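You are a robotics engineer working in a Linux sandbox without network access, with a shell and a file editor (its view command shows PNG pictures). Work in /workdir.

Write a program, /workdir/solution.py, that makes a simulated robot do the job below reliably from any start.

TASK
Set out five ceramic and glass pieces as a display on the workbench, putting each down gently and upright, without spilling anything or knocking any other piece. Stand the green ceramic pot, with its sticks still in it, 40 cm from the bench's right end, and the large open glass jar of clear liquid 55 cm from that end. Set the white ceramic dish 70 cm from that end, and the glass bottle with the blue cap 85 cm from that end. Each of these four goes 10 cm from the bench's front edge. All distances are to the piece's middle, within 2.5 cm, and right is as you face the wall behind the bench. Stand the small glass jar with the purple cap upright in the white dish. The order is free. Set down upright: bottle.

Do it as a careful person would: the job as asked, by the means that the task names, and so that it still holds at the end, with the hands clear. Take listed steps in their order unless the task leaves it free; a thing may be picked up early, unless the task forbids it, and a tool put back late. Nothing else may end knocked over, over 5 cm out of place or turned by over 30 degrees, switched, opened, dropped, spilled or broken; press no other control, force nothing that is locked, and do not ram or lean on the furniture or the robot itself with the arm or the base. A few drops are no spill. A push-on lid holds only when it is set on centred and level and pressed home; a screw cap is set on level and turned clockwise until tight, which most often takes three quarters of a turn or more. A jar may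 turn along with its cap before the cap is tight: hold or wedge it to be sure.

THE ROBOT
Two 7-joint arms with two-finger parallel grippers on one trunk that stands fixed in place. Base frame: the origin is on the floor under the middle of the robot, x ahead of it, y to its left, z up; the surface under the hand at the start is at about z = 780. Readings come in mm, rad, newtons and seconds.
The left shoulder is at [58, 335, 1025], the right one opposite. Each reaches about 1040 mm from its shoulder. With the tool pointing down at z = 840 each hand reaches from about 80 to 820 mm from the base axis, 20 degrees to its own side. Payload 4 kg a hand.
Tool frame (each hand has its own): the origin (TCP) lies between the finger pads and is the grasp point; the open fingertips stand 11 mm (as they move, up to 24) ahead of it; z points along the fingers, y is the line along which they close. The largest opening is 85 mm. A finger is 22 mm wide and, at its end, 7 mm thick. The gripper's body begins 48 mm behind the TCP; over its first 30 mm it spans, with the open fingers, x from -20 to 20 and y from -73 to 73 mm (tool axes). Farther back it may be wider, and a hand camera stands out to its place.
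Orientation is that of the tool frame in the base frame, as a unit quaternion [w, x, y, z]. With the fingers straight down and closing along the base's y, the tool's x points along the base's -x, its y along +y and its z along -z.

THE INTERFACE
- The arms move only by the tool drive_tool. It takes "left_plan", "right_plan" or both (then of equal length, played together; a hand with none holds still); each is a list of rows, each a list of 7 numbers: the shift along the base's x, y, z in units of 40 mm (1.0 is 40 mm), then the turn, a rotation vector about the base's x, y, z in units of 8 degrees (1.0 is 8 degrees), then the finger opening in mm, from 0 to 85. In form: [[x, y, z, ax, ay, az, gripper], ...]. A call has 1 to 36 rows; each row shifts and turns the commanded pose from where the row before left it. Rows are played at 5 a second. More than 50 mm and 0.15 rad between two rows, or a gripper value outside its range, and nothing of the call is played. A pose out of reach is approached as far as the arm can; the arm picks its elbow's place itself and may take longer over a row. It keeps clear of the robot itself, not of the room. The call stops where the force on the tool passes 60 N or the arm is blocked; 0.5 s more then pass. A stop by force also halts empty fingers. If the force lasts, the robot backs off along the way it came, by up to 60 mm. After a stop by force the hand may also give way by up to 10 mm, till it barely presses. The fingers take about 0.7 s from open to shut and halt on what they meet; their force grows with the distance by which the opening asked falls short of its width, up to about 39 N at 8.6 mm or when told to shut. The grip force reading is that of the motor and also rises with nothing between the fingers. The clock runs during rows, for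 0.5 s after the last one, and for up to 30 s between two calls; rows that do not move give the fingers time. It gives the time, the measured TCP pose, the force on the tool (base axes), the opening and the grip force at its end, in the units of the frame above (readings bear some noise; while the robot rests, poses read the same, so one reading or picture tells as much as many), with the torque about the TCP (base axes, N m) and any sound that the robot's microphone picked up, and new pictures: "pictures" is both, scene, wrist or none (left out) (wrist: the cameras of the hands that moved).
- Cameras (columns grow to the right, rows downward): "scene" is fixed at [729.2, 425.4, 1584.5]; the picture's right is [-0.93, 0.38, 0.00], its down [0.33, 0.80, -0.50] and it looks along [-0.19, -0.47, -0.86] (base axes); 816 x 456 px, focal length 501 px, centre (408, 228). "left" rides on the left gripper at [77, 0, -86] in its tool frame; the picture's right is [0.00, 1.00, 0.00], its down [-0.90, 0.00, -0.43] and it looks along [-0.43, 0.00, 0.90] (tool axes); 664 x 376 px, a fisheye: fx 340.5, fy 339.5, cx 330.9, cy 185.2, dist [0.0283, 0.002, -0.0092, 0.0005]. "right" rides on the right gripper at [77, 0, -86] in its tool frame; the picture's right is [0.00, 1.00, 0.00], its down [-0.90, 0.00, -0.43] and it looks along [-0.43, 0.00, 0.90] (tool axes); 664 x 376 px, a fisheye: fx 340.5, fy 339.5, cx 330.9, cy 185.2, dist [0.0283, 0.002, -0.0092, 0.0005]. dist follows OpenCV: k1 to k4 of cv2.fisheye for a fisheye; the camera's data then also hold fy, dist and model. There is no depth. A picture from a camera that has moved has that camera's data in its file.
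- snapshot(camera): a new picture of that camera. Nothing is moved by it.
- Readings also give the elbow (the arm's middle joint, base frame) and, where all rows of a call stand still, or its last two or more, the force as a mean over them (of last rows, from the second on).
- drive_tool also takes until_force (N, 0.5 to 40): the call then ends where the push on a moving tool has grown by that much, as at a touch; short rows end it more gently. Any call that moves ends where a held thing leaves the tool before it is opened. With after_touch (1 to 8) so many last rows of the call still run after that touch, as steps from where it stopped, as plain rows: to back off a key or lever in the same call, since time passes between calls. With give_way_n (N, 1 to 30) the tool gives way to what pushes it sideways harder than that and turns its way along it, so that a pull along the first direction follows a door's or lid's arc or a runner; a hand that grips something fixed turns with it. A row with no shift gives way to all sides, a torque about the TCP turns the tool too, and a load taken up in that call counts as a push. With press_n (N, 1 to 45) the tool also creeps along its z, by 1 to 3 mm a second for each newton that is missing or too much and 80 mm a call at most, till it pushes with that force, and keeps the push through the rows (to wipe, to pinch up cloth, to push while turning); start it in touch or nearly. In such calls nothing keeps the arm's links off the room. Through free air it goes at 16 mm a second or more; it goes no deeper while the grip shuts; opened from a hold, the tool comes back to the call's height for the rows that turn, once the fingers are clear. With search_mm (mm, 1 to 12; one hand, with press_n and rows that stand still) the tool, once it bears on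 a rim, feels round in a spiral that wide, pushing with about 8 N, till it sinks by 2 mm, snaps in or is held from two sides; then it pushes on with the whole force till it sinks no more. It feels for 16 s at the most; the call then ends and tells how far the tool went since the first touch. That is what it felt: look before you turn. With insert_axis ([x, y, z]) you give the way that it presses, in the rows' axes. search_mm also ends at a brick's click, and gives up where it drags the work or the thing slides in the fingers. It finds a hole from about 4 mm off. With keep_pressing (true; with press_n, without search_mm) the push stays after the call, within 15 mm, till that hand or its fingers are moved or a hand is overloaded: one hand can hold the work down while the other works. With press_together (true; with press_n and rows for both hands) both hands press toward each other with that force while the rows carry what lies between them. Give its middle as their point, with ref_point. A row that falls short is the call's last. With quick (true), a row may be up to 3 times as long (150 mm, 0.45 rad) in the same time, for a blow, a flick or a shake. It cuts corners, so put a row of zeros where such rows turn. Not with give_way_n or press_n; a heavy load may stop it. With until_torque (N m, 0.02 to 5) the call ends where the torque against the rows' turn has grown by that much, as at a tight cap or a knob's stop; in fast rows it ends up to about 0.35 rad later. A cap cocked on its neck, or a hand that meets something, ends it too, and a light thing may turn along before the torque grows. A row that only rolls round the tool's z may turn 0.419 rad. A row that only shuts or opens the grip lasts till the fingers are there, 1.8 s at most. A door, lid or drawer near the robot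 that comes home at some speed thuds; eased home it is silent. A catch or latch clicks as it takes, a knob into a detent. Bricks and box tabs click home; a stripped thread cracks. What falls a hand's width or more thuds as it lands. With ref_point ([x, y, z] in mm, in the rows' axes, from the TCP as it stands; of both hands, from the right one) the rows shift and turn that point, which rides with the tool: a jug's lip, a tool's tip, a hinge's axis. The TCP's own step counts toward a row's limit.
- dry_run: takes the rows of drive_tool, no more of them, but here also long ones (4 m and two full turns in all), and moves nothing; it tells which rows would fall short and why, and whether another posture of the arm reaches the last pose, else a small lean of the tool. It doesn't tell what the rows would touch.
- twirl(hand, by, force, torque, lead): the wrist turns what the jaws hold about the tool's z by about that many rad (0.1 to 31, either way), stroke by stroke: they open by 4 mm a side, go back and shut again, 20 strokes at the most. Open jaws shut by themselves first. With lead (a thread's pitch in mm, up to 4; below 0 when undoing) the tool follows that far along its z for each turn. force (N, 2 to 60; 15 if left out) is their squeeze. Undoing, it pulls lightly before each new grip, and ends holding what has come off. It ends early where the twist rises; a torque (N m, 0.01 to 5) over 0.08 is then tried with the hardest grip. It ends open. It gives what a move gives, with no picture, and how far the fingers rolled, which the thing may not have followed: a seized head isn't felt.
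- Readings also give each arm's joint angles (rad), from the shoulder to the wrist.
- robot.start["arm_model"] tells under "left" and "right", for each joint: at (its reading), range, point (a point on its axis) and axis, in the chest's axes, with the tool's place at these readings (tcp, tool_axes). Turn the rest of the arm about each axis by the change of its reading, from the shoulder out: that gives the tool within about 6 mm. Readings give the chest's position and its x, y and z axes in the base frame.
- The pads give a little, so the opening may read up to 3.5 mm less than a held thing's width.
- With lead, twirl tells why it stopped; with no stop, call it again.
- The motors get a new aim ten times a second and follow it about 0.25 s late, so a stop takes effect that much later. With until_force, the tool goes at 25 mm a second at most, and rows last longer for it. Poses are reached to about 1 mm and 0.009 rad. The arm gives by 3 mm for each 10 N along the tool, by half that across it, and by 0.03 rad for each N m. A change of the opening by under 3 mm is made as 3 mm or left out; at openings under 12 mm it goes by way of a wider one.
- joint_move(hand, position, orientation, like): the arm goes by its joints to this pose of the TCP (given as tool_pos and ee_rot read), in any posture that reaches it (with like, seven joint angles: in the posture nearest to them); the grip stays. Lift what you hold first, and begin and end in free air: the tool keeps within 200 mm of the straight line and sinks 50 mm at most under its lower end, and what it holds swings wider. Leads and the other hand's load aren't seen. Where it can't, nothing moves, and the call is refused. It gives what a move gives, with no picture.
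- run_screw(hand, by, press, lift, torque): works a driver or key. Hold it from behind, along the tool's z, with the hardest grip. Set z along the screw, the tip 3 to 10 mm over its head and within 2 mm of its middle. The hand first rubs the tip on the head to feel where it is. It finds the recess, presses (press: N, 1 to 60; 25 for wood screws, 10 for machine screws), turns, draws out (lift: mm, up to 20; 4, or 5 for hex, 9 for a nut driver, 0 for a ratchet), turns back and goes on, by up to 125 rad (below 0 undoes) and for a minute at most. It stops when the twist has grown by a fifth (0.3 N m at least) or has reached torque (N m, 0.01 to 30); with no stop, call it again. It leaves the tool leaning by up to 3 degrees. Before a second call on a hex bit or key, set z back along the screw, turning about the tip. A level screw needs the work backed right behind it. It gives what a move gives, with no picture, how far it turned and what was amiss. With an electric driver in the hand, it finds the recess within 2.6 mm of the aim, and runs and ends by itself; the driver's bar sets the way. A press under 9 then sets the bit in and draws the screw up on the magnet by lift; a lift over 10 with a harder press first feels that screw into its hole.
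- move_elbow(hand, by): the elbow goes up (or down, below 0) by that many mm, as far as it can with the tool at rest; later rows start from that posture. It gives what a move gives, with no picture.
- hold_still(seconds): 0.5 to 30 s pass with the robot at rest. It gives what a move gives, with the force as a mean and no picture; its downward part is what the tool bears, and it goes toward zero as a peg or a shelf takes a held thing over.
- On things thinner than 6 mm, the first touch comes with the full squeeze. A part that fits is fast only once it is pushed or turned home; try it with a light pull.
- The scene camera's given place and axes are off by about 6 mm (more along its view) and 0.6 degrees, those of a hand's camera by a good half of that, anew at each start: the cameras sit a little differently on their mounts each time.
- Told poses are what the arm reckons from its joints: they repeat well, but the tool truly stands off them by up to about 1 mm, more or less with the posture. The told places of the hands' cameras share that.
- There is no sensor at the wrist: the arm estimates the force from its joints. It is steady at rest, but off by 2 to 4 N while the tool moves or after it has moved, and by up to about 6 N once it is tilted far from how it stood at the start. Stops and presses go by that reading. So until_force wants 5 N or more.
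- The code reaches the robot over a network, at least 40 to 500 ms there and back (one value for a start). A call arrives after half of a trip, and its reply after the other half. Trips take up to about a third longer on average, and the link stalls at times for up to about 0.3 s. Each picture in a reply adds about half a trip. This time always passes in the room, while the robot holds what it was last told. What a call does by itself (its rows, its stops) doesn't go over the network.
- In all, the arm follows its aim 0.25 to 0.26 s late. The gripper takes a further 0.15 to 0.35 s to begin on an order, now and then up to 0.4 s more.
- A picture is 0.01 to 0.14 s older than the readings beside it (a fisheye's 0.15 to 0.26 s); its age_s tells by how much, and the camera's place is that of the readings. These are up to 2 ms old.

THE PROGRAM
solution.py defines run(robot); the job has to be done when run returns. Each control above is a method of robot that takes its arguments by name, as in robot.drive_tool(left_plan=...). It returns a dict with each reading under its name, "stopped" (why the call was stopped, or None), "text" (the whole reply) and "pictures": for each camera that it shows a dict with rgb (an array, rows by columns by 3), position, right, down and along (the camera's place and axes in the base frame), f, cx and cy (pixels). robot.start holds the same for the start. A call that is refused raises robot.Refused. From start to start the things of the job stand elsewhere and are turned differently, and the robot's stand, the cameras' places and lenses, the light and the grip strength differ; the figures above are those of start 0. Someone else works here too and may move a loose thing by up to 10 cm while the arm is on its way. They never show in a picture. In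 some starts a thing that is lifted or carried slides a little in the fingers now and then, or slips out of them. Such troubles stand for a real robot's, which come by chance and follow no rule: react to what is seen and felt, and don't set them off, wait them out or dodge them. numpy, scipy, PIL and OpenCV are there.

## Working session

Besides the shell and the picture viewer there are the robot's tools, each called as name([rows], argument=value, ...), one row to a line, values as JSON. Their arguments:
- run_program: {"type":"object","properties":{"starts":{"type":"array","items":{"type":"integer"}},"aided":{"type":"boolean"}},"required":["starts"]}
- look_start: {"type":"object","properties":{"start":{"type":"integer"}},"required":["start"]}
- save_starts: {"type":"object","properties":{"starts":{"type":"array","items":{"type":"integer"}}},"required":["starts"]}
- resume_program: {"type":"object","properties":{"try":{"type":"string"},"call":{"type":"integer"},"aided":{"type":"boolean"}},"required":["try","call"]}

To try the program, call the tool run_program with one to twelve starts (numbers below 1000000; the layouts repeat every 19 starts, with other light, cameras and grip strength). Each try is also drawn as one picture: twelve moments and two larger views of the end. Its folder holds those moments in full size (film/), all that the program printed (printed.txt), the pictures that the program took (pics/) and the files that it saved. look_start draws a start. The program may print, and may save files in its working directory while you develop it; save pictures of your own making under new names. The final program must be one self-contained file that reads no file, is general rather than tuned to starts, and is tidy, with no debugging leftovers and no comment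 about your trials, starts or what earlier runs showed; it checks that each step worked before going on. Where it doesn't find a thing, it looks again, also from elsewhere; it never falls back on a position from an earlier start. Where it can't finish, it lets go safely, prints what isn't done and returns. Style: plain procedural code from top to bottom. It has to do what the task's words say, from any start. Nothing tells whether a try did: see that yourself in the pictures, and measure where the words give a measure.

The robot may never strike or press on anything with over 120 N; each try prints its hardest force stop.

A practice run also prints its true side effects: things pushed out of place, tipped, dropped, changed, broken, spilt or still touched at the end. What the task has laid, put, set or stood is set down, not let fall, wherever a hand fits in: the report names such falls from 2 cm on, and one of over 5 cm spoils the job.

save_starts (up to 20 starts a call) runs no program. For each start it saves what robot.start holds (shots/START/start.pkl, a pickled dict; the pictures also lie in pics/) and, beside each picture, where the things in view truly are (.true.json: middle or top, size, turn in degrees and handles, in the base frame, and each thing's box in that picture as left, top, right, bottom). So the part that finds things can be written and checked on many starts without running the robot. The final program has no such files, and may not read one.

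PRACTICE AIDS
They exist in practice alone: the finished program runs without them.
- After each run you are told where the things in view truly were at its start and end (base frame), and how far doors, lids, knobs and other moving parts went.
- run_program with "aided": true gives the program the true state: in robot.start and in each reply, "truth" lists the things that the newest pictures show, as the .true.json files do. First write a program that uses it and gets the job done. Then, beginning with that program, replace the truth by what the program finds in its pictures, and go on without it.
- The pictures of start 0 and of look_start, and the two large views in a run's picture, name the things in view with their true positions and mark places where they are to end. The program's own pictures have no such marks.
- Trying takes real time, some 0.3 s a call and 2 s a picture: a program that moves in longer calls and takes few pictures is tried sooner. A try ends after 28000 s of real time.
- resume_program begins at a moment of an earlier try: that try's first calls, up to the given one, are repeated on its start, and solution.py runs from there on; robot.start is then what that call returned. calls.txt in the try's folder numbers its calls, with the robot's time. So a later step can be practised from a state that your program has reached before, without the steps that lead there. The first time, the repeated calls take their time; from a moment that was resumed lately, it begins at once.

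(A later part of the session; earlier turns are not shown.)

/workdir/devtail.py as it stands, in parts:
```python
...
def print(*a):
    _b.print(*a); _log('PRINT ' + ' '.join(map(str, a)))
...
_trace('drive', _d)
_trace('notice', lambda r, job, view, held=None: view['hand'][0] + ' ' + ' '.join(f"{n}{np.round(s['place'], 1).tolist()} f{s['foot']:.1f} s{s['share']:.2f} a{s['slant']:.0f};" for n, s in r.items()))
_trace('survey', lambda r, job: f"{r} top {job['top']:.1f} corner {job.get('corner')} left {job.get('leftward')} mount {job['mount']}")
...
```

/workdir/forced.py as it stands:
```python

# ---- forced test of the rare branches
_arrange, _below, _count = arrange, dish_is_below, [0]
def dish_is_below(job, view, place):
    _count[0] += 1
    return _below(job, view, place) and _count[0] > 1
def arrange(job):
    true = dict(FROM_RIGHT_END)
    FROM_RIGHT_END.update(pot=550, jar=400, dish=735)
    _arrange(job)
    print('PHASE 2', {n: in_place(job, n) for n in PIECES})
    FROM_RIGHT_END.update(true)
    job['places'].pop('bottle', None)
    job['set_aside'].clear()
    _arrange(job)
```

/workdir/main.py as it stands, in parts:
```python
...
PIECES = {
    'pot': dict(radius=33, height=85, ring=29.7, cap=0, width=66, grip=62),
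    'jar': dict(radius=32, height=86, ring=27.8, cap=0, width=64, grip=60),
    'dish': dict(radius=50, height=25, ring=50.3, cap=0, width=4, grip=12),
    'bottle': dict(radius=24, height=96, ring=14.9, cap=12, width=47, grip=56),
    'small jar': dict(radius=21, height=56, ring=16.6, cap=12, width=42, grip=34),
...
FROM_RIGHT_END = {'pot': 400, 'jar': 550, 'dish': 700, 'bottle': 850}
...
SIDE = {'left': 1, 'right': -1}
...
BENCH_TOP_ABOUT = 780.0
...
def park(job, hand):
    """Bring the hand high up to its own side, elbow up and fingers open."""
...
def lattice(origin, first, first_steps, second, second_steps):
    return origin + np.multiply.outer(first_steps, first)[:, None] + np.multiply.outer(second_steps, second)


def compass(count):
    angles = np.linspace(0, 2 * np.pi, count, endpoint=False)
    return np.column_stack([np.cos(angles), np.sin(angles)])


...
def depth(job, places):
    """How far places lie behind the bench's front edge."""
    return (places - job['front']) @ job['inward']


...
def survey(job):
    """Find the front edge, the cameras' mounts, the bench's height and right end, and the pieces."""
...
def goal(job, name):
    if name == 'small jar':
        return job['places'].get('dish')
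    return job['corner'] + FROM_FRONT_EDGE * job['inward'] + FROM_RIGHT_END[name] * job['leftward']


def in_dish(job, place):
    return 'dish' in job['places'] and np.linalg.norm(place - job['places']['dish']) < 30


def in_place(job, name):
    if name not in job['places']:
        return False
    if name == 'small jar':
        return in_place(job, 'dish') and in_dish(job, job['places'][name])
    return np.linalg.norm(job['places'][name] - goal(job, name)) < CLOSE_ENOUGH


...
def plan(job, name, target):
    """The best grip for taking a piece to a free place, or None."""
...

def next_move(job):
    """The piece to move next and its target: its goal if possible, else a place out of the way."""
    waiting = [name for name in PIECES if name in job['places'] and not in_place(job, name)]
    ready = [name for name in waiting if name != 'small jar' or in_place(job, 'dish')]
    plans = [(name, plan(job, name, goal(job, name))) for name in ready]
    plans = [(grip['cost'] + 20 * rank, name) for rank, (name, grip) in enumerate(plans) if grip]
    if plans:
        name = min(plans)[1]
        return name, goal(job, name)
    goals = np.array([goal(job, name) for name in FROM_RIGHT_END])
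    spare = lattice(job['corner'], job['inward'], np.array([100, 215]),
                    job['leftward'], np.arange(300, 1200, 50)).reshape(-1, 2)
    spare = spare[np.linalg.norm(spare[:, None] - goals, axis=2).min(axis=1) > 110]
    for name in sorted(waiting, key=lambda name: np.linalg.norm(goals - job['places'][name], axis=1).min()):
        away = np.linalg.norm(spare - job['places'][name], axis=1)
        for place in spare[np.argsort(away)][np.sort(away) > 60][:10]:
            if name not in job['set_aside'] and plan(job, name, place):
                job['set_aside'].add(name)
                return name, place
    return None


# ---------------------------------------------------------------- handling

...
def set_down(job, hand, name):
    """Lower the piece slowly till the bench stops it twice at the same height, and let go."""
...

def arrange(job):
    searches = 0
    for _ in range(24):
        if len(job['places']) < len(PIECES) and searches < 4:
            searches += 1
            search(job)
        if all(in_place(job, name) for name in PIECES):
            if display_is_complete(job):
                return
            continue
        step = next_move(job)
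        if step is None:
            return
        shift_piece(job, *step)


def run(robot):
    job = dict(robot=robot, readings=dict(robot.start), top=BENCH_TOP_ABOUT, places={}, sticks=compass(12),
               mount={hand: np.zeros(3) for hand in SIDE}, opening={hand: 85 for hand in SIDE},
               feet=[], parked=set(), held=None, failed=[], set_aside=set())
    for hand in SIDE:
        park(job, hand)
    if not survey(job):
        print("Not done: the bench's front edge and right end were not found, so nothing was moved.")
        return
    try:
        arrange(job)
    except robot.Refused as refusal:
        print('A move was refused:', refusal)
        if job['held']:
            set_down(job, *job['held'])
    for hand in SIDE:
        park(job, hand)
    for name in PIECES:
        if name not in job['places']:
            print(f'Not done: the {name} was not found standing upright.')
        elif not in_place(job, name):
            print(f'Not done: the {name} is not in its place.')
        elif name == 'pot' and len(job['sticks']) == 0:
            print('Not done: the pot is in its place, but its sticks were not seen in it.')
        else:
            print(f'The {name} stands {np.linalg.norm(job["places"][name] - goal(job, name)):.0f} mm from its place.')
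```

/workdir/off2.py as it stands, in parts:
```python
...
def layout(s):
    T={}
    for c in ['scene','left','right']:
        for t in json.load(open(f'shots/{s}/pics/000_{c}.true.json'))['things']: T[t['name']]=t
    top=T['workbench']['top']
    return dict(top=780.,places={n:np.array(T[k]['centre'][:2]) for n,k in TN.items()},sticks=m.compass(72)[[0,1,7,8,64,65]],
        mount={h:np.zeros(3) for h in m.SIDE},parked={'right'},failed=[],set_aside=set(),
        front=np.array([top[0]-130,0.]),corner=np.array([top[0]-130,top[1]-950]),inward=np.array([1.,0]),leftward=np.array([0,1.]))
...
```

View /workdir/runs/012_start70/film.png

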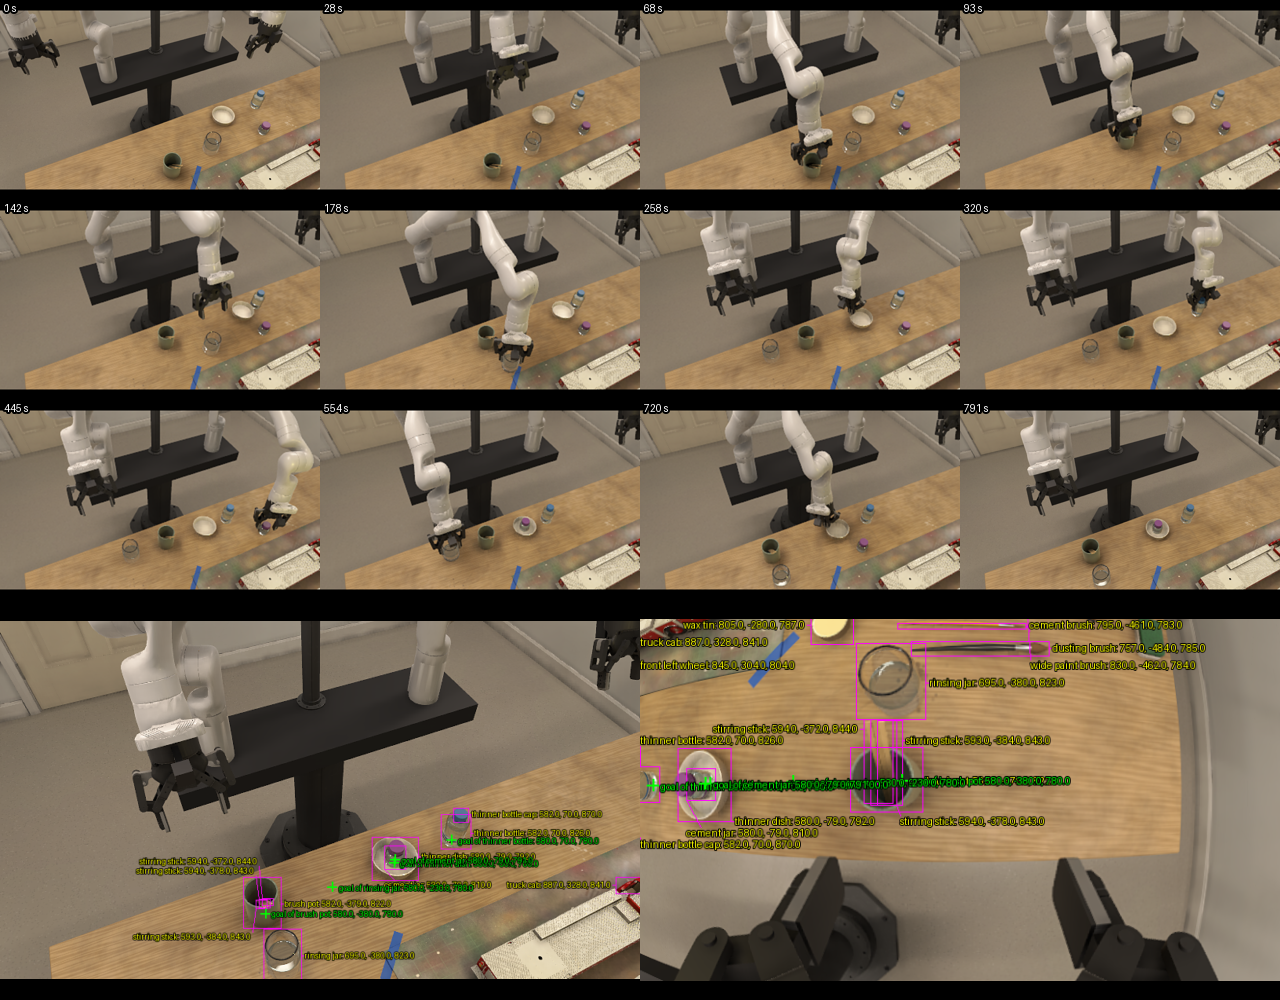

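```bash
cd /workdir && cat off2.py && nproc && time python3 off2.py | tail -25
```

```text
import main as m, numpy as np, json, time, sys
from scipy.spatial.transform import Rotation as R
TN={'pot':'brush pot','jar':'rinsing jar','dish':'thinner dish','bottle':'thinner bottle','small jar':'cement jar'}
def layout(s):
    T={}
    for c in ['scene','left','right']:
        for t in json.load(open(f'shots/{s}/pics/000_{c}.true.json'))['things']: T[t['name']]=t
    top=T['workbench']['top']
    return dict(top=780.,places={n:np.array(T[k]['centre'][:2]) for n,k in TN.items()},sticks=m.compass(72)[[0,1,7,8,64,65]],
        mount={h:np.zeros(3) for h in m.SIDE},parked={'right'},failed=[],set_aside=set(),
        front=np.array([top[0]-130,0.]),corner=np.array([top[0]-130,top[1]-950]),inward=np.array([1.,0]),leftward=np.array([0,1.]))
def describe(g):
    y,p,r=R.from_matrix(g['axes']).as_euler('ZYX',degrees=True)
    return f"{g['hand'][0]} y{y:.0f} l{-p:.0f} r{(r%360)-180:.0f}"
def play(job,verbose=True):
    out=[]
    for k in range(10):
        if all(m.in_place(job,n) for n in m.PIECES): return True,out
        t=time.time(); step=m.next_move(job)
        if step is None: return False,out
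        n,tg=step; g=m.plan(job,n,tg); st=job['places'][n]; r=m.find_route(job,n,g,st,tg)
        room=min(m.room_at(job,n,g,st),m.room_at(job,n,g,tg))
        out.append(f"{n}{'' if np.allclose(tg,m.goal(job,n)) else ' ASIDE'}[{describe(g)} c{g['cost']:.0f} room{room:.0f} stops{len(r['stops'])} {time.time()-t:.1f}s]")
        job['places'][n]=tg; job['parked']={'left','right'}-{g['hand']}
    return False,out
if __name__=='__main__':
    for s in range(19):
        ok,out=play(layout(s)); print(s,ok,' '.join(out))
2
0 True pot[r y0 l15 r0 c17 room12 stops2 0.3s] jar[r y0 l22 r0 c0 room45 stops1 0.2s] dish[r y-45 l-0 r11 c-1 room26 stops1 0.0s] bottle[l y15 l22 r0 c4 room56 stops1 0.2s] small jar[l y0 l15 r0 c5 room53 stops2 1.1s]
1 True pot[r y0 l22 r0 c19 room12 stops1 0.2s] jar[l y0 l38 r0 c7 room46 stops1 0.1s] dish[l y45 l-0 r-11 c-1 room100 stops1 0.0s] bottle[l y0 l22 r0 c0 room59 stops2 0.2s] small jar[l y-15 l22 r0 c6 room54 stops2 1.5s]
2 True pot[r y0 l15 r0 c17 room12 stops1 0.3s] jar[r y0 l22 r0 c0 room45 stops1 0.3s] dish[l y-45 l-0 r11 c2 room26 stops1 0.0s] bottle[l y0 l15 r0 c2 room59 stops1 0.1s] small jar[l y0 l15 r0 c5 room53 stops2 1.1s]
3 True pot[r y0 l15 r0 c17 room12 stops1 0.1s] jar[r y0 l15 r0 c2 room44 stops1 0.1s] dish[r y-45 l-0 r11 c-1 room26 stops1 0.0s] bottle[l y15 l22 r0 c5 room61 stops2 0.3s] small jar[l y0 l15 r0 c5 room53 stops2 1.2s]
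4 True pot[r y0 l15 r0 c17 room12 stops1 3.3s] jar[r y-15 l22 r0 c2 room50 stops1 3.3s] dish[l y45 l-0 r-11 c2 room83 stops1 3.2s] bottle[l y0 l22 r0 c0 room59 stops2 0.2s] small jar[l y0 l15 r0 c5 room53 stops2 1.5s]
5 True pot[r y0 l15 r0 c17 room12 stops1 1.5s] jar[r y0 l22 r0 c1 room45 stops1 1.5s] dish[r y-45 l-0 r11 c-1 room26 stops1 1.4s] bottle[l y-15 l22 r0 c5 room59 stops2 0.2s] small jar[l y-15 l22 r0 c10 room54 stops2 1.6s]
6 True pot[r y0 l15 r0 c17 room12 stops1 0.2s] jar[r y-15 l22 r0 c2 room50 stops1 0.2s] dish[r y-45 l-0 r11 c-1 room26 stops1 0.1s] bottle[l y0 l22 r0 c3 room59 stops2 0.2s] small jar[l y-15 l22 r0 c6 room54 stops2 1.6s]
7 True pot[r y0 l8 r0 c17 room13 stops1 3.5s] jar[r y-15 l22 r0 c2 room50 stops1 3.5s] dish[r y-45 l-0 r11 c-1 room26 stops1 3.3s] bottle[l y0 l15 r0 c5 room59 stops1 0.2s] small jar[l y0 l15 r0 c5 room53 stops2 1.0s]
8 True pot[r y0 l15 r0 c19 room12 stops1 0.1s] jar[r y0 l22 r0 c0 room45 stops1 0.1s] dish[r y-45 l-0 r11 c1 room26 stops1 0.0s] bottle[l y0 l22 r0 c4 room59 stops1 0.1s] small jar[l y-15 l22 r0 c8 room54 stops2 1.7s]
9 True pot[r y0 l15 r0 c19 room12 stops1 0.5s] jar[r y-15 l30 r0 c5 room53 stops1 0.4s] dish[l y45 l-0 r-11 c2 room100 stops1 0.4s] bottle[l y0 l22 r0 c0 room59 stops2 0.2s] small jar[l y-15 l22 r0 c8 room54 stops2 1.7s]
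10 True pot[r y0 l15 r0 c17 room12 stops1 0.2s] jar[r y-15 l22 r0 c2 room50 stops1 0.2s] dish[l y45 l-0 r-11 c2 room31 stops1 0.1s] bottle[l y0 l15 r0 c2 room59 stops1 0.1s] small jar[l y0 l15 r0 c5 room53 stops2 1.4s]
11 True pot[r y0 l15 r0 c17 room12 stops1 0.2s] jar[r y-15 l22 r0 c2 room36 stops1 0.2s] dish[r y-45 l-0 r11 c0 room26 stops1 0.1s] bottle[l y0 l8 r0 c6 room60 stops1 0.1s] small jar[l y0 l15 r0 c5 room53 stops2 0.9s]
12 True jar[l y0 l22 r0 c0 room28 stops1 0.2s] pot[r y0 l15 r0 c17 room12 stops2 0.2s] dish[l y-45 l-0 r11 c2 room26 stops1 0.1s] bottle[l y0 l15 r0 c2 room59 stops1 0.1s] small jar[l y0 l15 r0 c5 room53 stops2 1.2s]
13 True pot[r y0 l15 r0 c17 room12 stops1 0.3s] jar[r y-15 l22 r0 c2 room50 stops1 0.3s] dish[r y-45 l-0 r11 c-1 room26 stops1 0.0s] bottle[l y0 l15 r0 c5 room59 stops1 0.2s] small jar[l y-15 l22 r0 c6 room54 stops2 1.6s]
14 True pot[r y0 l15 r0 c17 room12 stops1 0.2s] jar[r y-15 l22 r0 c2 room50 stops1 0.1s] dish[r y-45 l-0 r11 c-1 room26 stops1 0.0s] bottle[l y0 l22 r0 c3 room59 stops2 0.2s] small jar[l y0 l15 r0 c5 room53 stops2 1.4s]
15 True dish[l y45 l-0 r-11 c-1 room100 stops1 0.4s] jar[l y-60 l38 r0 c21 room32 stops2 0.7s] pot[r y0 l15 r0 c19 room12 stops2 0.2s] bottle[l y0 l15 r0 c5 room59 stops1 0.2s] small jar[l y-15 l22 r0 c8 room54 stops2 1.7s]
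16 True pot[r y0 l15 r0 c19 room12 stops1 1.5s] jar[r y0 l22 r0 c0 room45 stops1 1.5s] dish[r y-45 l-0 r11 c2 room26 stops1 1.4s] bottle[l y0 l22 r0 c3 room59 stops1 0.2s] small jar[l y-15 l22 r0 c8 room54 stops2 1.7s]
17 True jar[l y-30 l22 r0 c5 room22 stops2 0.2s] pot[r y0 l15 r0 c17 room12 stops2 0.1s] dish[r y-45 l-0 r11 c-1 room26 stops1 0.0s] bottle[l y0 l15 r0 c5 room59 stops1 0.2s] small jar[l y0 l15 r0 c5 room53 stops2 1.2s]
18 True jar[r y0 l22 r0 c4 room19 stops1 0.2s] pot[r y0 l15 r0 c16 room12 stops2 0.1s] dish[l y45 l-0 r-11 c2 room100 stops1 0.0s] bottle[l y0 l22 r0 c0 room59 stops2 0.2s] small jar[l y-15 l22 r0 c8 room54 stops2 1.7s]
real	1m8.185s
user	1m7.797s
sys	0m0.091s
```

```bash
cd /workdir && python3 - <<'EOF'
s = open('main.py').read()
i = s.index("def next_move(job):"); j = s.index("# ---------------------------------------------------------------- handling")
new = '''def spare_place(job, name):
    """A free place near the piece, off the row, from which it can be fetched when the others stand in the row."""
    row = {other: goal(job, other) for other in FROM_RIGHT_END}
    spare = lattice(job['corner'], job['inward'], np.array([100, 215]),
                    job['leftward'], np.arange(300, 1200, 50)).reshape(-1, 2)
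    spare = spare[np.linalg.norm(spare[:, None] - list(row.values()), axis=2).min(axis=1) > 110]
    away = np.linalg.norm(spare - job['places'][name], axis=1)
    for place in spare[np.argsort(away)][np.sort(away) > 60][:12]:
        later = dict(job, places={**row, name: place})
        if plan(job, name, place) and plan(later, name, goal(later, name)):
            return place
    return None


def next_move(job):
    """The piece to move next and its target: its goal if possible, else a place out of the others' way."""
    due = [name for name in PIECES if name in job['places'] and not in_place(job, name)
           and (name != 'small jar' or in_place(job, 'dish'))]
    plans = [(name, plan(job, name, goal(job, name))) for name in due]
    choices = [(name in job['set_aside'], grip['cost'] + 20 * rank, name)
               for rank, (name, grip) in enumerate(plans) if grip]
    if choices:
        name = min(choices)[-1]
        return name, goal(job, name)

    def harmlessness(name):
        needed = [place for other in due if other != name for place in (job['places'][other], goal(job, other))]
        nearest = min((np.linalg.norm(job['places'][name] - place) for place in needed), default=200)
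        return nearest + 40 * in_place(job, name)

    for name in sorted(set(job['places']) - set(job['set_aside']), key=harmlessness) if due else []:
        place = spare_place(job, name)
        if place is not None:
            job['set_aside'].add(name)
            return name, place
    return None


'''
s = s[:i] + new + s[j:]
open('main.py', 'w').write(s)
EOF
cat > off8.py <<'EOF'
import numpy as np, sys, time, importlib
import off2
def trial(m, seed, who=None):
    rng = np.random.default_rng(seed)
    job = off2.layout(seed % 19); job['feet'] = []
    victim = who or list(m.PIECES)[rng.integers(5)]
    when = 'turn' if rng.random() < 0.6 else int(rng.integers(0, 6))
    out = []; done = False
    for k in range(16):
        finished = all(m.in_place(job, n) for n in m.PIECES)
        step = None if finished else m.next_move(job)
        if not done and (finished or when == k or (when == 'turn' and step and step[0] == victim)):
            done = True
            for _ in range(200):
                a = rng.uniform(0, 2*np.pi); d = rng.uniform(50, 100) * np.array([np.cos(a), np.sin(a)])
                p = job['places'][victim] + d; r = m.PIECES[victim]['radius']
                inside = victim == 'dish' and m.in_dish(job, job['places']['small jar'])
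                if r < m.depth(job, p) < 290 and all(np.linalg.norm(p - q) > r + m.PIECES[n]['radius'] + 8 for n, q in job['places'].items() if n != victim and not (inside and n == 'small jar')):
                    job['places'][victim] = p
                    if inside: job['places']['small jar'] = job['places']['small jar'] + d
                    out.append(f'<{victim} to {np.round(p - job["corner"]).tolist()}>'); break
            continue
        if finished: return True, out
        if step is None: return False, out + [str({n: np.round(p - job['corner']).tolist() for n, p in job['places'].items() if not m.in_place(job, n)})]
        n, tg = step; g = m.plan(job, n, tg)
        out.append(n + ('' if np.allclose(tg, m.goal(job, n)) else f' ASIDE{np.round(tg - job["corner"]).tolist()}'))
        job['places'][n] = tg; job['parked'] = {'left', 'right'} - {g['hand']}
    return False, out
if __name__ == '__main__':
    m = importlib.import_module(sys.argv[1]); who = sys.argv[4] if len(sys.argv) > 4 else None
    for seed in range(int(sys.argv[2]), int(sys.argv[3])):
        t = time.time(); ok, out = trial(m, seed, who)
        print(seed, ok, f'{time.time()-t:.0f}s', ', '.join(out), flush=True)
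EOF
export OMP_NUM_THREADS=1
(timeout 560 python3 off8.py main 0 76 > st_new_any.txt &) ; timeout 560 python3 off8.py main 100 176 dish > st_new_dish.txt; sleep 5
for f in st_new_any.txt st_new_dish.txt; do echo $f $(grep -c True $f) of $(wc -l < $f); grep -E "False|ASIDE" $f | cut -c1-260; done
```

```text
st_new_any.txt 76 of 76
st_new_dish.txt 76 of 76
105 True 2s pot, jar, dish, bottle, small jar, <dish to [162.0, 743.0]>, small jar ASIDE[215.0, 650.0], dish, small jar
107 True 4s jar, pot, dish, bottle, small jar, <dish to [145.0, 779.0]>, small jar ASIDE[215.0, 850.0], dish, small jar
108 True 3s pot, jar, dish, bottle, small jar, <dish to [150.0, 746.0]>, small jar ASIDE[215.0, 800.0], dish, small jar
114 True 2s pot, jar, dish, bottle, small jar, <dish to [143.0, 665.0]>, small jar ASIDE[215.0, 600.0], dish, small jar
```

```bash
cd /workdir && cat > off9.py <<'EOF'
import numpy as np, sys, time, main as m, off2
def play(job):
    out = []
    for k in range(16):
        if all(m.in_place(job, n) for n in m.PIECES): return True, out
        step = m.next_move(job)
        if step is None: return False, out + [str({n: np.round(p - job['corner']).tolist() for n, p in job['places'].items() if not m.in_place(job, n)})]
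        n, tg = step; g = m.plan(job, n, tg)
        out.append(n + ('' if np.allclose(tg, m.goal(job, n)) else f' ASIDE{np.round(tg - job["corner"]).tolist()}'))
        job['places'][n] = tg; job['parked'] = {'left', 'right'} - {g['hand']}
    return False, out
for s in range(19):
    job = off2.layout(s); c = job['corner']
    job['places'] = {'pot': c + [100, 550], 'jar': c + [100, 400], 'dish': c + [100, 735], 'small jar': c + [100, 735], 'bottle': c + [100, 850]}
    t = time.time(); ok, out = play(job); print('swap', s, ok, f'{time.time()-t:.0f}s', ', '.join(out), flush=True)
    job = off2.layout(s); c = job['corner']
    job['places'] = {'pot': c + [100, 400], 'jar': c + [215, 400], 'dish': c + [100, 700], 'small jar': c + [100, 700], 'bottle': c + [100, 850]}
    t = time.time(); ok, out = play(job); print('behind', s, ok, f'{time.time()-t:.0f}s', ', '.join(out), flush=True)
EOF
export OMP_NUM_THREADS=1
(timeout 560 python3 off8.py main 200 330 > st_new_any2.txt &) ; timeout 560 python3 off9.py > st_swap.txt; cut -c1-200 st_swap.txt | head -40; f=st_new_any2.txt; echo $f $(grep -c True $f) of $(wc -l < $f); grep -E "False|ASIDE" $f | cut -c1-260
```

```text
swap 0 True 1s pot ASIDE[215.0, 550.0], jar, pot, small jar ASIDE[215.0, 750.0], dish, small jar
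behind 0 True 1s pot ASIDE[215.0, 300.0], jar, pot
swap 1 True 1s pot ASIDE[215.0, 550.0], jar, pot, small jar ASIDE[215.0, 750.0], dish, small jar
behind 1 True 1s pot ASIDE[215.0, 300.0], jar, pot
swap 2 True 1s pot ASIDE[215.0, 550.0], jar, pot, small jar ASIDE[215.0, 750.0], dish, small jar
behind 2 True 1s pot ASIDE[215.0, 300.0], jar, pot
swap 3 True 1s pot ASIDE[215.0, 550.0], jar, pot, small jar ASIDE[215.0, 750.0], dish, small jar
behind 3 True 1s pot ASIDE[215.0, 300.0], jar, pot
swap 4 True 1s pot ASIDE[215.0, 550.0], jar, pot, small jar ASIDE[215.0, 750.0], dish, small jar
behind 4 True 1s pot ASIDE[215.0, 300.0], jar, pot
swap 5 True 1s pot ASIDE[215.0, 550.0], jar, pot, small jar ASIDE[215.0, 750.0], dish, small jar
behind 5 True 1s pot ASIDE[215.0, 300.0], jar, pot
swap 6 True 1s pot ASIDE[215.0, 550.0], jar, pot, small jar ASIDE[215.0, 750.0], dish, small jar
behind 6 True 1s pot ASIDE[215.0, 300.0], jar, pot
swap 7 True 1s pot ASIDE[215.0, 550.0], jar, pot, small jar ASIDE[215.0, 750.0], dish, small jar
behind 7 True 1s pot ASIDE[215.0, 300.0], jar, pot
swap 8 True 1s pot ASIDE[215.0, 550.0], jar, pot, small jar ASIDE[215.0, 750.0], dish, small jar
behind 8 True 1s pot ASIDE[215.0, 300.0], jar, pot
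swap 9 True 1s pot ASIDE[215.0, 550.0], jar, pot, small jar ASIDE[215.0, 750.0], dish, small jar
behind 9 True 1s pot ASIDE[215.0, 300.0], jar, pot
swap 10 True 1s pot ASIDE[215.0, 550.0], jar, pot, small jar ASIDE[215.0, 750.0], dish, small jar
behind 10 True 1s pot ASIDE[215.0, 300.0], jar, pot
swap 11 True 1s pot ASIDE[215.0, 550.0], jar, pot, small jar ASIDE[215.0, 750.0], dish, small jar
behind 11 True 1s pot ASIDE[215.0, 300.0], jar, pot
swap 12 True 1s pot ASIDE[215.0, 550.0], jar, pot, small jar ASIDE[215.0, 750.0], dish, small jar
behind 12 True 1s pot ASIDE[215.0, 300.0], jar, pot
swap 13 True 1s pot ASIDE[215.0, 550.0], jar, pot, small jar ASIDE[215.0, 750.0], dish, small jar
behind 13 True 1s pot ASIDE[215.0, 300.0], jar, pot
swap 14 True 1s pot ASIDE[215.0, 550.0], jar, pot, small jar ASIDE[215.0, 750.0], dish, small jar
behind 14 True 1s pot ASIDE[215.0, 300.0], jar, pot
swap 15 True 1s pot ASIDE[215.0, 550.0], jar, pot, small jar ASIDE[215.0, 750.0], dish, small jar
behind 15 True 1s pot ASIDE[215.0, 300.0], jar, pot
swap 16 True 1s pot ASIDE[215.0, 550.0], jar, pot, small jar ASIDE[215.0, 750.0], dish, small jar
behind 16 True 1s pot ASIDE[215.0, 300.0], jar, pot
swap 17 True 1s pot ASIDE[215.0, 550.0], jar, pot, small jar ASIDE[215.0, 750.0], dish, small jar
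behind 17 True 1s pot ASIDE[215.0, 300.0], jar, pot
swap 18 True 1s pot ASIDE[215.0, 550.0], jar, pot, small jar ASIDE[215.0, 750.0], dish, small jar
behind 18 True 1s pot ASIDE[215.0, 300.0], jar, pot
st_new_any2.txt 8 of 8
```

```bash
cd /workdir && pkill -f off8.py; python3 - <<'EOF'
s = open('main.py').read()
i = s.index("def next_move(job):"); j = s.index("# ---------------------------------------------------------------- handling")
new = '''def blockers(job, due):
    """The pieces that may be in the way of those that are due to move, the nearest first."""
    gaps = {}
    for name, place in job['places'].items():
        needed = [end for other in due if other != name for end in (job['places'][other], goal(job, other))]
        gaps[name] = min((np.linalg.norm(place - end) for end in needed), default=np.inf) + 40 * in_place(job, name)
    return [name for name in sorted(gaps, key=gaps.get) if name in due or gaps[name] < 180]


def next_move(job):
    """The piece to move next and its target: its goal if possible, else a place out of the others' way."""
    due = [name for name in PIECES if name in job['places'] and not in_place(job, name)
           and (name != 'small jar' or in_place(job, 'dish'))]
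    plans = [(name, plan(job, name, goal(job, name))) for name in due]
    choices = [(name in job['set_aside'], grip['cost'] + 20 * rank, name)
               for rank, (name, grip) in enumerate(plans) if grip]
    if choices:
        name = min(choices)[-1]
        return name, goal(job, name)
    for name in blockers(job, due):
        place = None if name in job['set_aside'] else spare_place(job, name)
        if place is not None:
            job['set_aside'].add(name)
            return name, place
    return None


'''
s = s[:i] + new + s[j:]
open('main.py', 'w').write(s)
EOF
export OMP_NUM_THREADS=1
(timeout 560 python3 off8.py main 200 330 > st_new_any2.txt &) ; timeout 560 python3 off9.py > st_swap.txt; echo swap $(grep -c True st_swap.txt) of $(wc -l < st_swap.txt);  timeout 480 python3 off8.py main 400 520 dish > st_new_dish.txt; for f in st_new_any2.txt st_new_dish.txt; do echo $f $(grep -c True $f) of $(wc -l < $f); grep -E "False|ASIDE" $f | cut -c1-260; done
```

```text
swap 38 of 38
st_new_any2.txt 124 of 124
229 True 2s pot, jar, dish, bottle, small jar, <dish to [165.0, 703.0]>, small jar ASIDE[215.0, 800.0], dish, small jar
251 True 13s pot, jar, dish, <pot to [113.0, 467.0]>, bottle, small jar, jar ASIDE[215.0, 550.0], pot, jar
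314 True 3s pot, jar, dish, bottle, small jar, <dish to [143.0, 746.0]>, small jar ASIDE[215.0, 700.0], dish, small jar
st_new_dish.txt 116 of 116
440 True 3s pot, jar, dish, bottle, small jar, <dish to [83.0, 764.0]>, small jar ASIDE[215.0, 750.0], dish, small jar
515 True 4s pot, jar, dish, bottle, small jar, <dish to [193.0, 672.0]>, small jar ASIDE[215.0, 750.0], dish, small jar
```

```bash
cd /workdir && pgrep -af off8 ; python3 -m pyflakes main.py 2>&1 | head; awk 'length > 120 {print FILENAME": "FNR": "length}' main.py; sed -n '/^def spare_place/,/^# -.* handling/p' main.py; sed -i 's/lambda r, job, view, held=None:/lambda r, job, view:/' devtail.py; cat main.py devtail.py forced.py > solution.py && python3 -c "import solution" && echo built
```

```text
python3.13: No module named pyflakes
def spare_place(job, name):
    """A free place near the piece, off the row, from which it can be fetched when the others stand in the row."""
    row = {other: goal(job, other) for other in FROM_RIGHT_END}
    spare = lattice(job['corner'], job['inward'], np.array([100, 215]),
                    job['leftward'], np.arange(300, 1200, 50)).reshape(-1, 2)
    spare = spare[np.linalg.norm(spare[:, None] - list(row.values()), axis=2).min(axis=1) > 110]
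    away = np.linalg.norm(spare - job['places'][name], axis=1)
    for place in spare[np.argsort(away)][np.sort(away) > 60][:12]:
        later = dict(job, places={**row, name: place})
        if plan(job, name, place) and plan(later, name, goal(later, name)):
            return place
    return None


def blockers(job, due):
    """The pieces that may be in the way of those that are due to move, the nearest first."""
    gaps = {}
    for name, place in job['places'].items():
        needed = [end for other in due if other != name for end in (job['places'][other], goal(job, other))]
        gaps[name] = min((np.linalg.norm(place - end) for end in needed), default=np.inf) + 40 * in_place(job, name)
    return [name for name in sorted(gaps, key=gaps.get) if name in due or gaps[name] < 180]


def next_move(job):
    """The piece to move next and its target: its goal if possible, else a place out of the others' way."""
    due = [name for name in PIECES if name in job['places'] and not in_place(job, name)
           and (name != 'small jar' or in_place(job, 'dish'))]
    plans = [(name, plan(job, name, goal(job, name))) for name in due]
    choices = [(name in job['set_aside'], grip['cost'] + 20 * rank, name)
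               for rank, (name, grip) in enumerate(plans) if grip]
    if choices:
        name = min(choices)[-1]
        return name, goal(job, name)
    for name in blockers(job, due):
        place = None if name in job['set_aside'] else spare_place(job, name)
        if place is not None:
            job['set_aside'].add(name)
            return name, place
    return None


# ---------------------------------------------------------------- handling
built
```

run_program(starts=[70], aided=true)

```text
start 70: the program ran to its end; ended at 828 s after 473 calls; force stops 0; side effects: none; picture: runs/013_start70/film.png
truly, at the start (base frame, mm): brush pot middle [700.0, -260.0, 822.0], turned -90.0 degrees; workbench top [610.0, 170.0, 780.0], turned -90.0 degrees; rinsing jar middle [680.0, -73.0, 823.0], turned 69.0 degrees; thinner dish middle [564.0, 64.0, 792.0], turned 45.0 degrees; thinner bottle middle [568.0, 245.0, 826.0], turned -16.0 degrees; cement jar middle [700.0, 180.0, 806.0], turned -90.0 degrees; thinner bottle cap middle [568.0, 245.0, 870.0], turned -16.0 degrees; cement jar cap middle [700.0, 180.0, 830.0], turned -90.0 degrees; front left wheel middle [845.0, 304.0, 804.0], turned to -0.0 degrees (shut 0.0, open 360.0); boom rest middle [888.0, 254.0, 854.0], turned -89.0 degrees
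truly, at the end (base frame, mm): brush pot middle [580.0, -379.0, 822.0], turned -90.0 degrees; workbench top [610.0, 170.0, 780.0], turned -90.0 degrees; rinsing jar middle [581.0, -229.0, 823.0], turned 70.0 degrees; thinner dish middle [581.0, -79.0, 792.0], turned 43.0 degrees; thinner bottle middle [582.0, 70.0, 826.0], turned -15.0 degrees; cement jar middle [581.0, -79.0, 810.0], turned -90.0 degrees; stirring stick middle [597.0, -378.0, 846.0], turned -78.0 degrees; stirring stick middle [592.0, -383.0, 843.0], turned -99.0 degrees; stirring stick middle [594.0, -370.0, 845.0], turned -78.0 degrees; dusting brush middle [757.0, -484.0, 785.0], turned -89.0 degrees; cement brush middle [795.0, -461.0, 783.0], turned -92.0 degrees; wide paint brush middle [830.0, -462.0, 784.0], turned -86.0 degrees; wax tin middle [805.0, -280.0, 787.0], turned -90.0 degrees; thinner bottle cap middle [582.0, 70.0, 870.0], turned -15.0 degrees; truck cab middle [887.0, 328.0, 841.0], turned -89.0 degrees; front left wheel middle [845.0, 304.0, 804.0], turned to -0.0 degrees (shut 0.0, open 360.0)
truly, parts that move: front left wheel turns from 0 (shut) to 360 (open) degrees: -0 at the start, -0 to -0 on the way, -0 at the end; rear left wheel turns from 0 (shut) to 360 (open) degrees: -0 at the start, -0 to -0 on the way, -0 at the end; clothes peg leg turns from 0 (shut) to 14 (open) degrees: -0 at the start, -0 to -0 on the way, -0 at the end; clothes peg leg turns from 0 (shut) to 14 (open) degrees: -0 at the start, -0 to -0 on the way, -0 at the end
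The dish is not below the small jar; taking the jar back.
PHASE 2 {'pot': np.True_, 'jar': np.True_, 'dish': np.True_, 'bottle': np.True_, 'small jar': np.True_}
The pot stands 1 mm from its place.
The jar stands 1 mm from its place.
The dish stands 1 mm from its place.
The bottle stands 1 mm from its place.
The small jar stands 1 mm from its place.
```

```bash
cd /workdir && python3 - <<'EOF'
s = open('main.py').read()
i = s.index("def run(robot):")
s = s[:i] + '''def report(job):
    if 'corner' not in job:
        print("Not done: the bench's front edge and right end were not found, so nothing was moved.")
        return
    for name in PIECES:
        if name not in job['places']:
            print(f'Not done: the {name} was not found standing upright.')
        elif not in_place(job, name):
            print(f'Not done: the {name} is not in its place.')
        elif name == 'pot' and len(job['sticks']) == 0:
            print('Not done: the pot is in its place, but its sticks were not seen in it.')
        else:
            print(f'The {name} stands {np.linalg.norm(job["places"][name] - goal(job, name)):.0f} mm from its place.')


def run(robot):
    job = dict(robot=robot, readings=dict(robot.start), top=BENCH_TOP_ABOUT, places={}, sticks=compass(12),
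               mount={hand: np.zeros(3) for hand in SIDE}, opening={hand: 85 for hand in SIDE},
               feet=[], parked=set(), held=None, failed=[], set_aside=set())
    for hand in SIDE:
        park(job, hand)
    try:
        if survey(job):
            arrange(job)
    except robot.Refused as refusal:
        print('A move was refused:', refusal)
        if job['held']:
            set_down(job, *job['held'])
    for hand in SIDE:
        park(job, hand)
    report(job)
'''
old = "def arrange(job):\n"
assert s.count(old) == 1
s = s.replace(old, old + '    """Move one piece after another till a fresh look shows all of them in place."""\n')
open('main.py', 'w').write(s)
EOF
python3 - <<'EOF'
import ast, re
src = open('/workdir/main.py').read()
tree = ast.parse(src)
names = [n.name for n in tree.body if isinstance(n, ast.FunctionDef)]
names += [t.id for n in tree.body if isinstance(n, ast.Assign) for a in n.targets for t in ast.walk(a) if isinstance(t, ast.Name)]
print('used once only:', [n for n in names if len(re.findall(r'\b' + n + r'\b', src)) < 2])
print('open(/truth:', re.findall(r'open\(|truth|pickle', src), 'longest line', max(map(len, src.splitlines())))
EOF
cp main.py solution.py && python3 -c "import solution" && md5sum solution.py && wc -l solution.py
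```

```text
used once only: ['run']
open(/truth: [] longest line 120
5763afdf9e88895baa10697ebc0bb0d2  solution.py
788 solution.py
```

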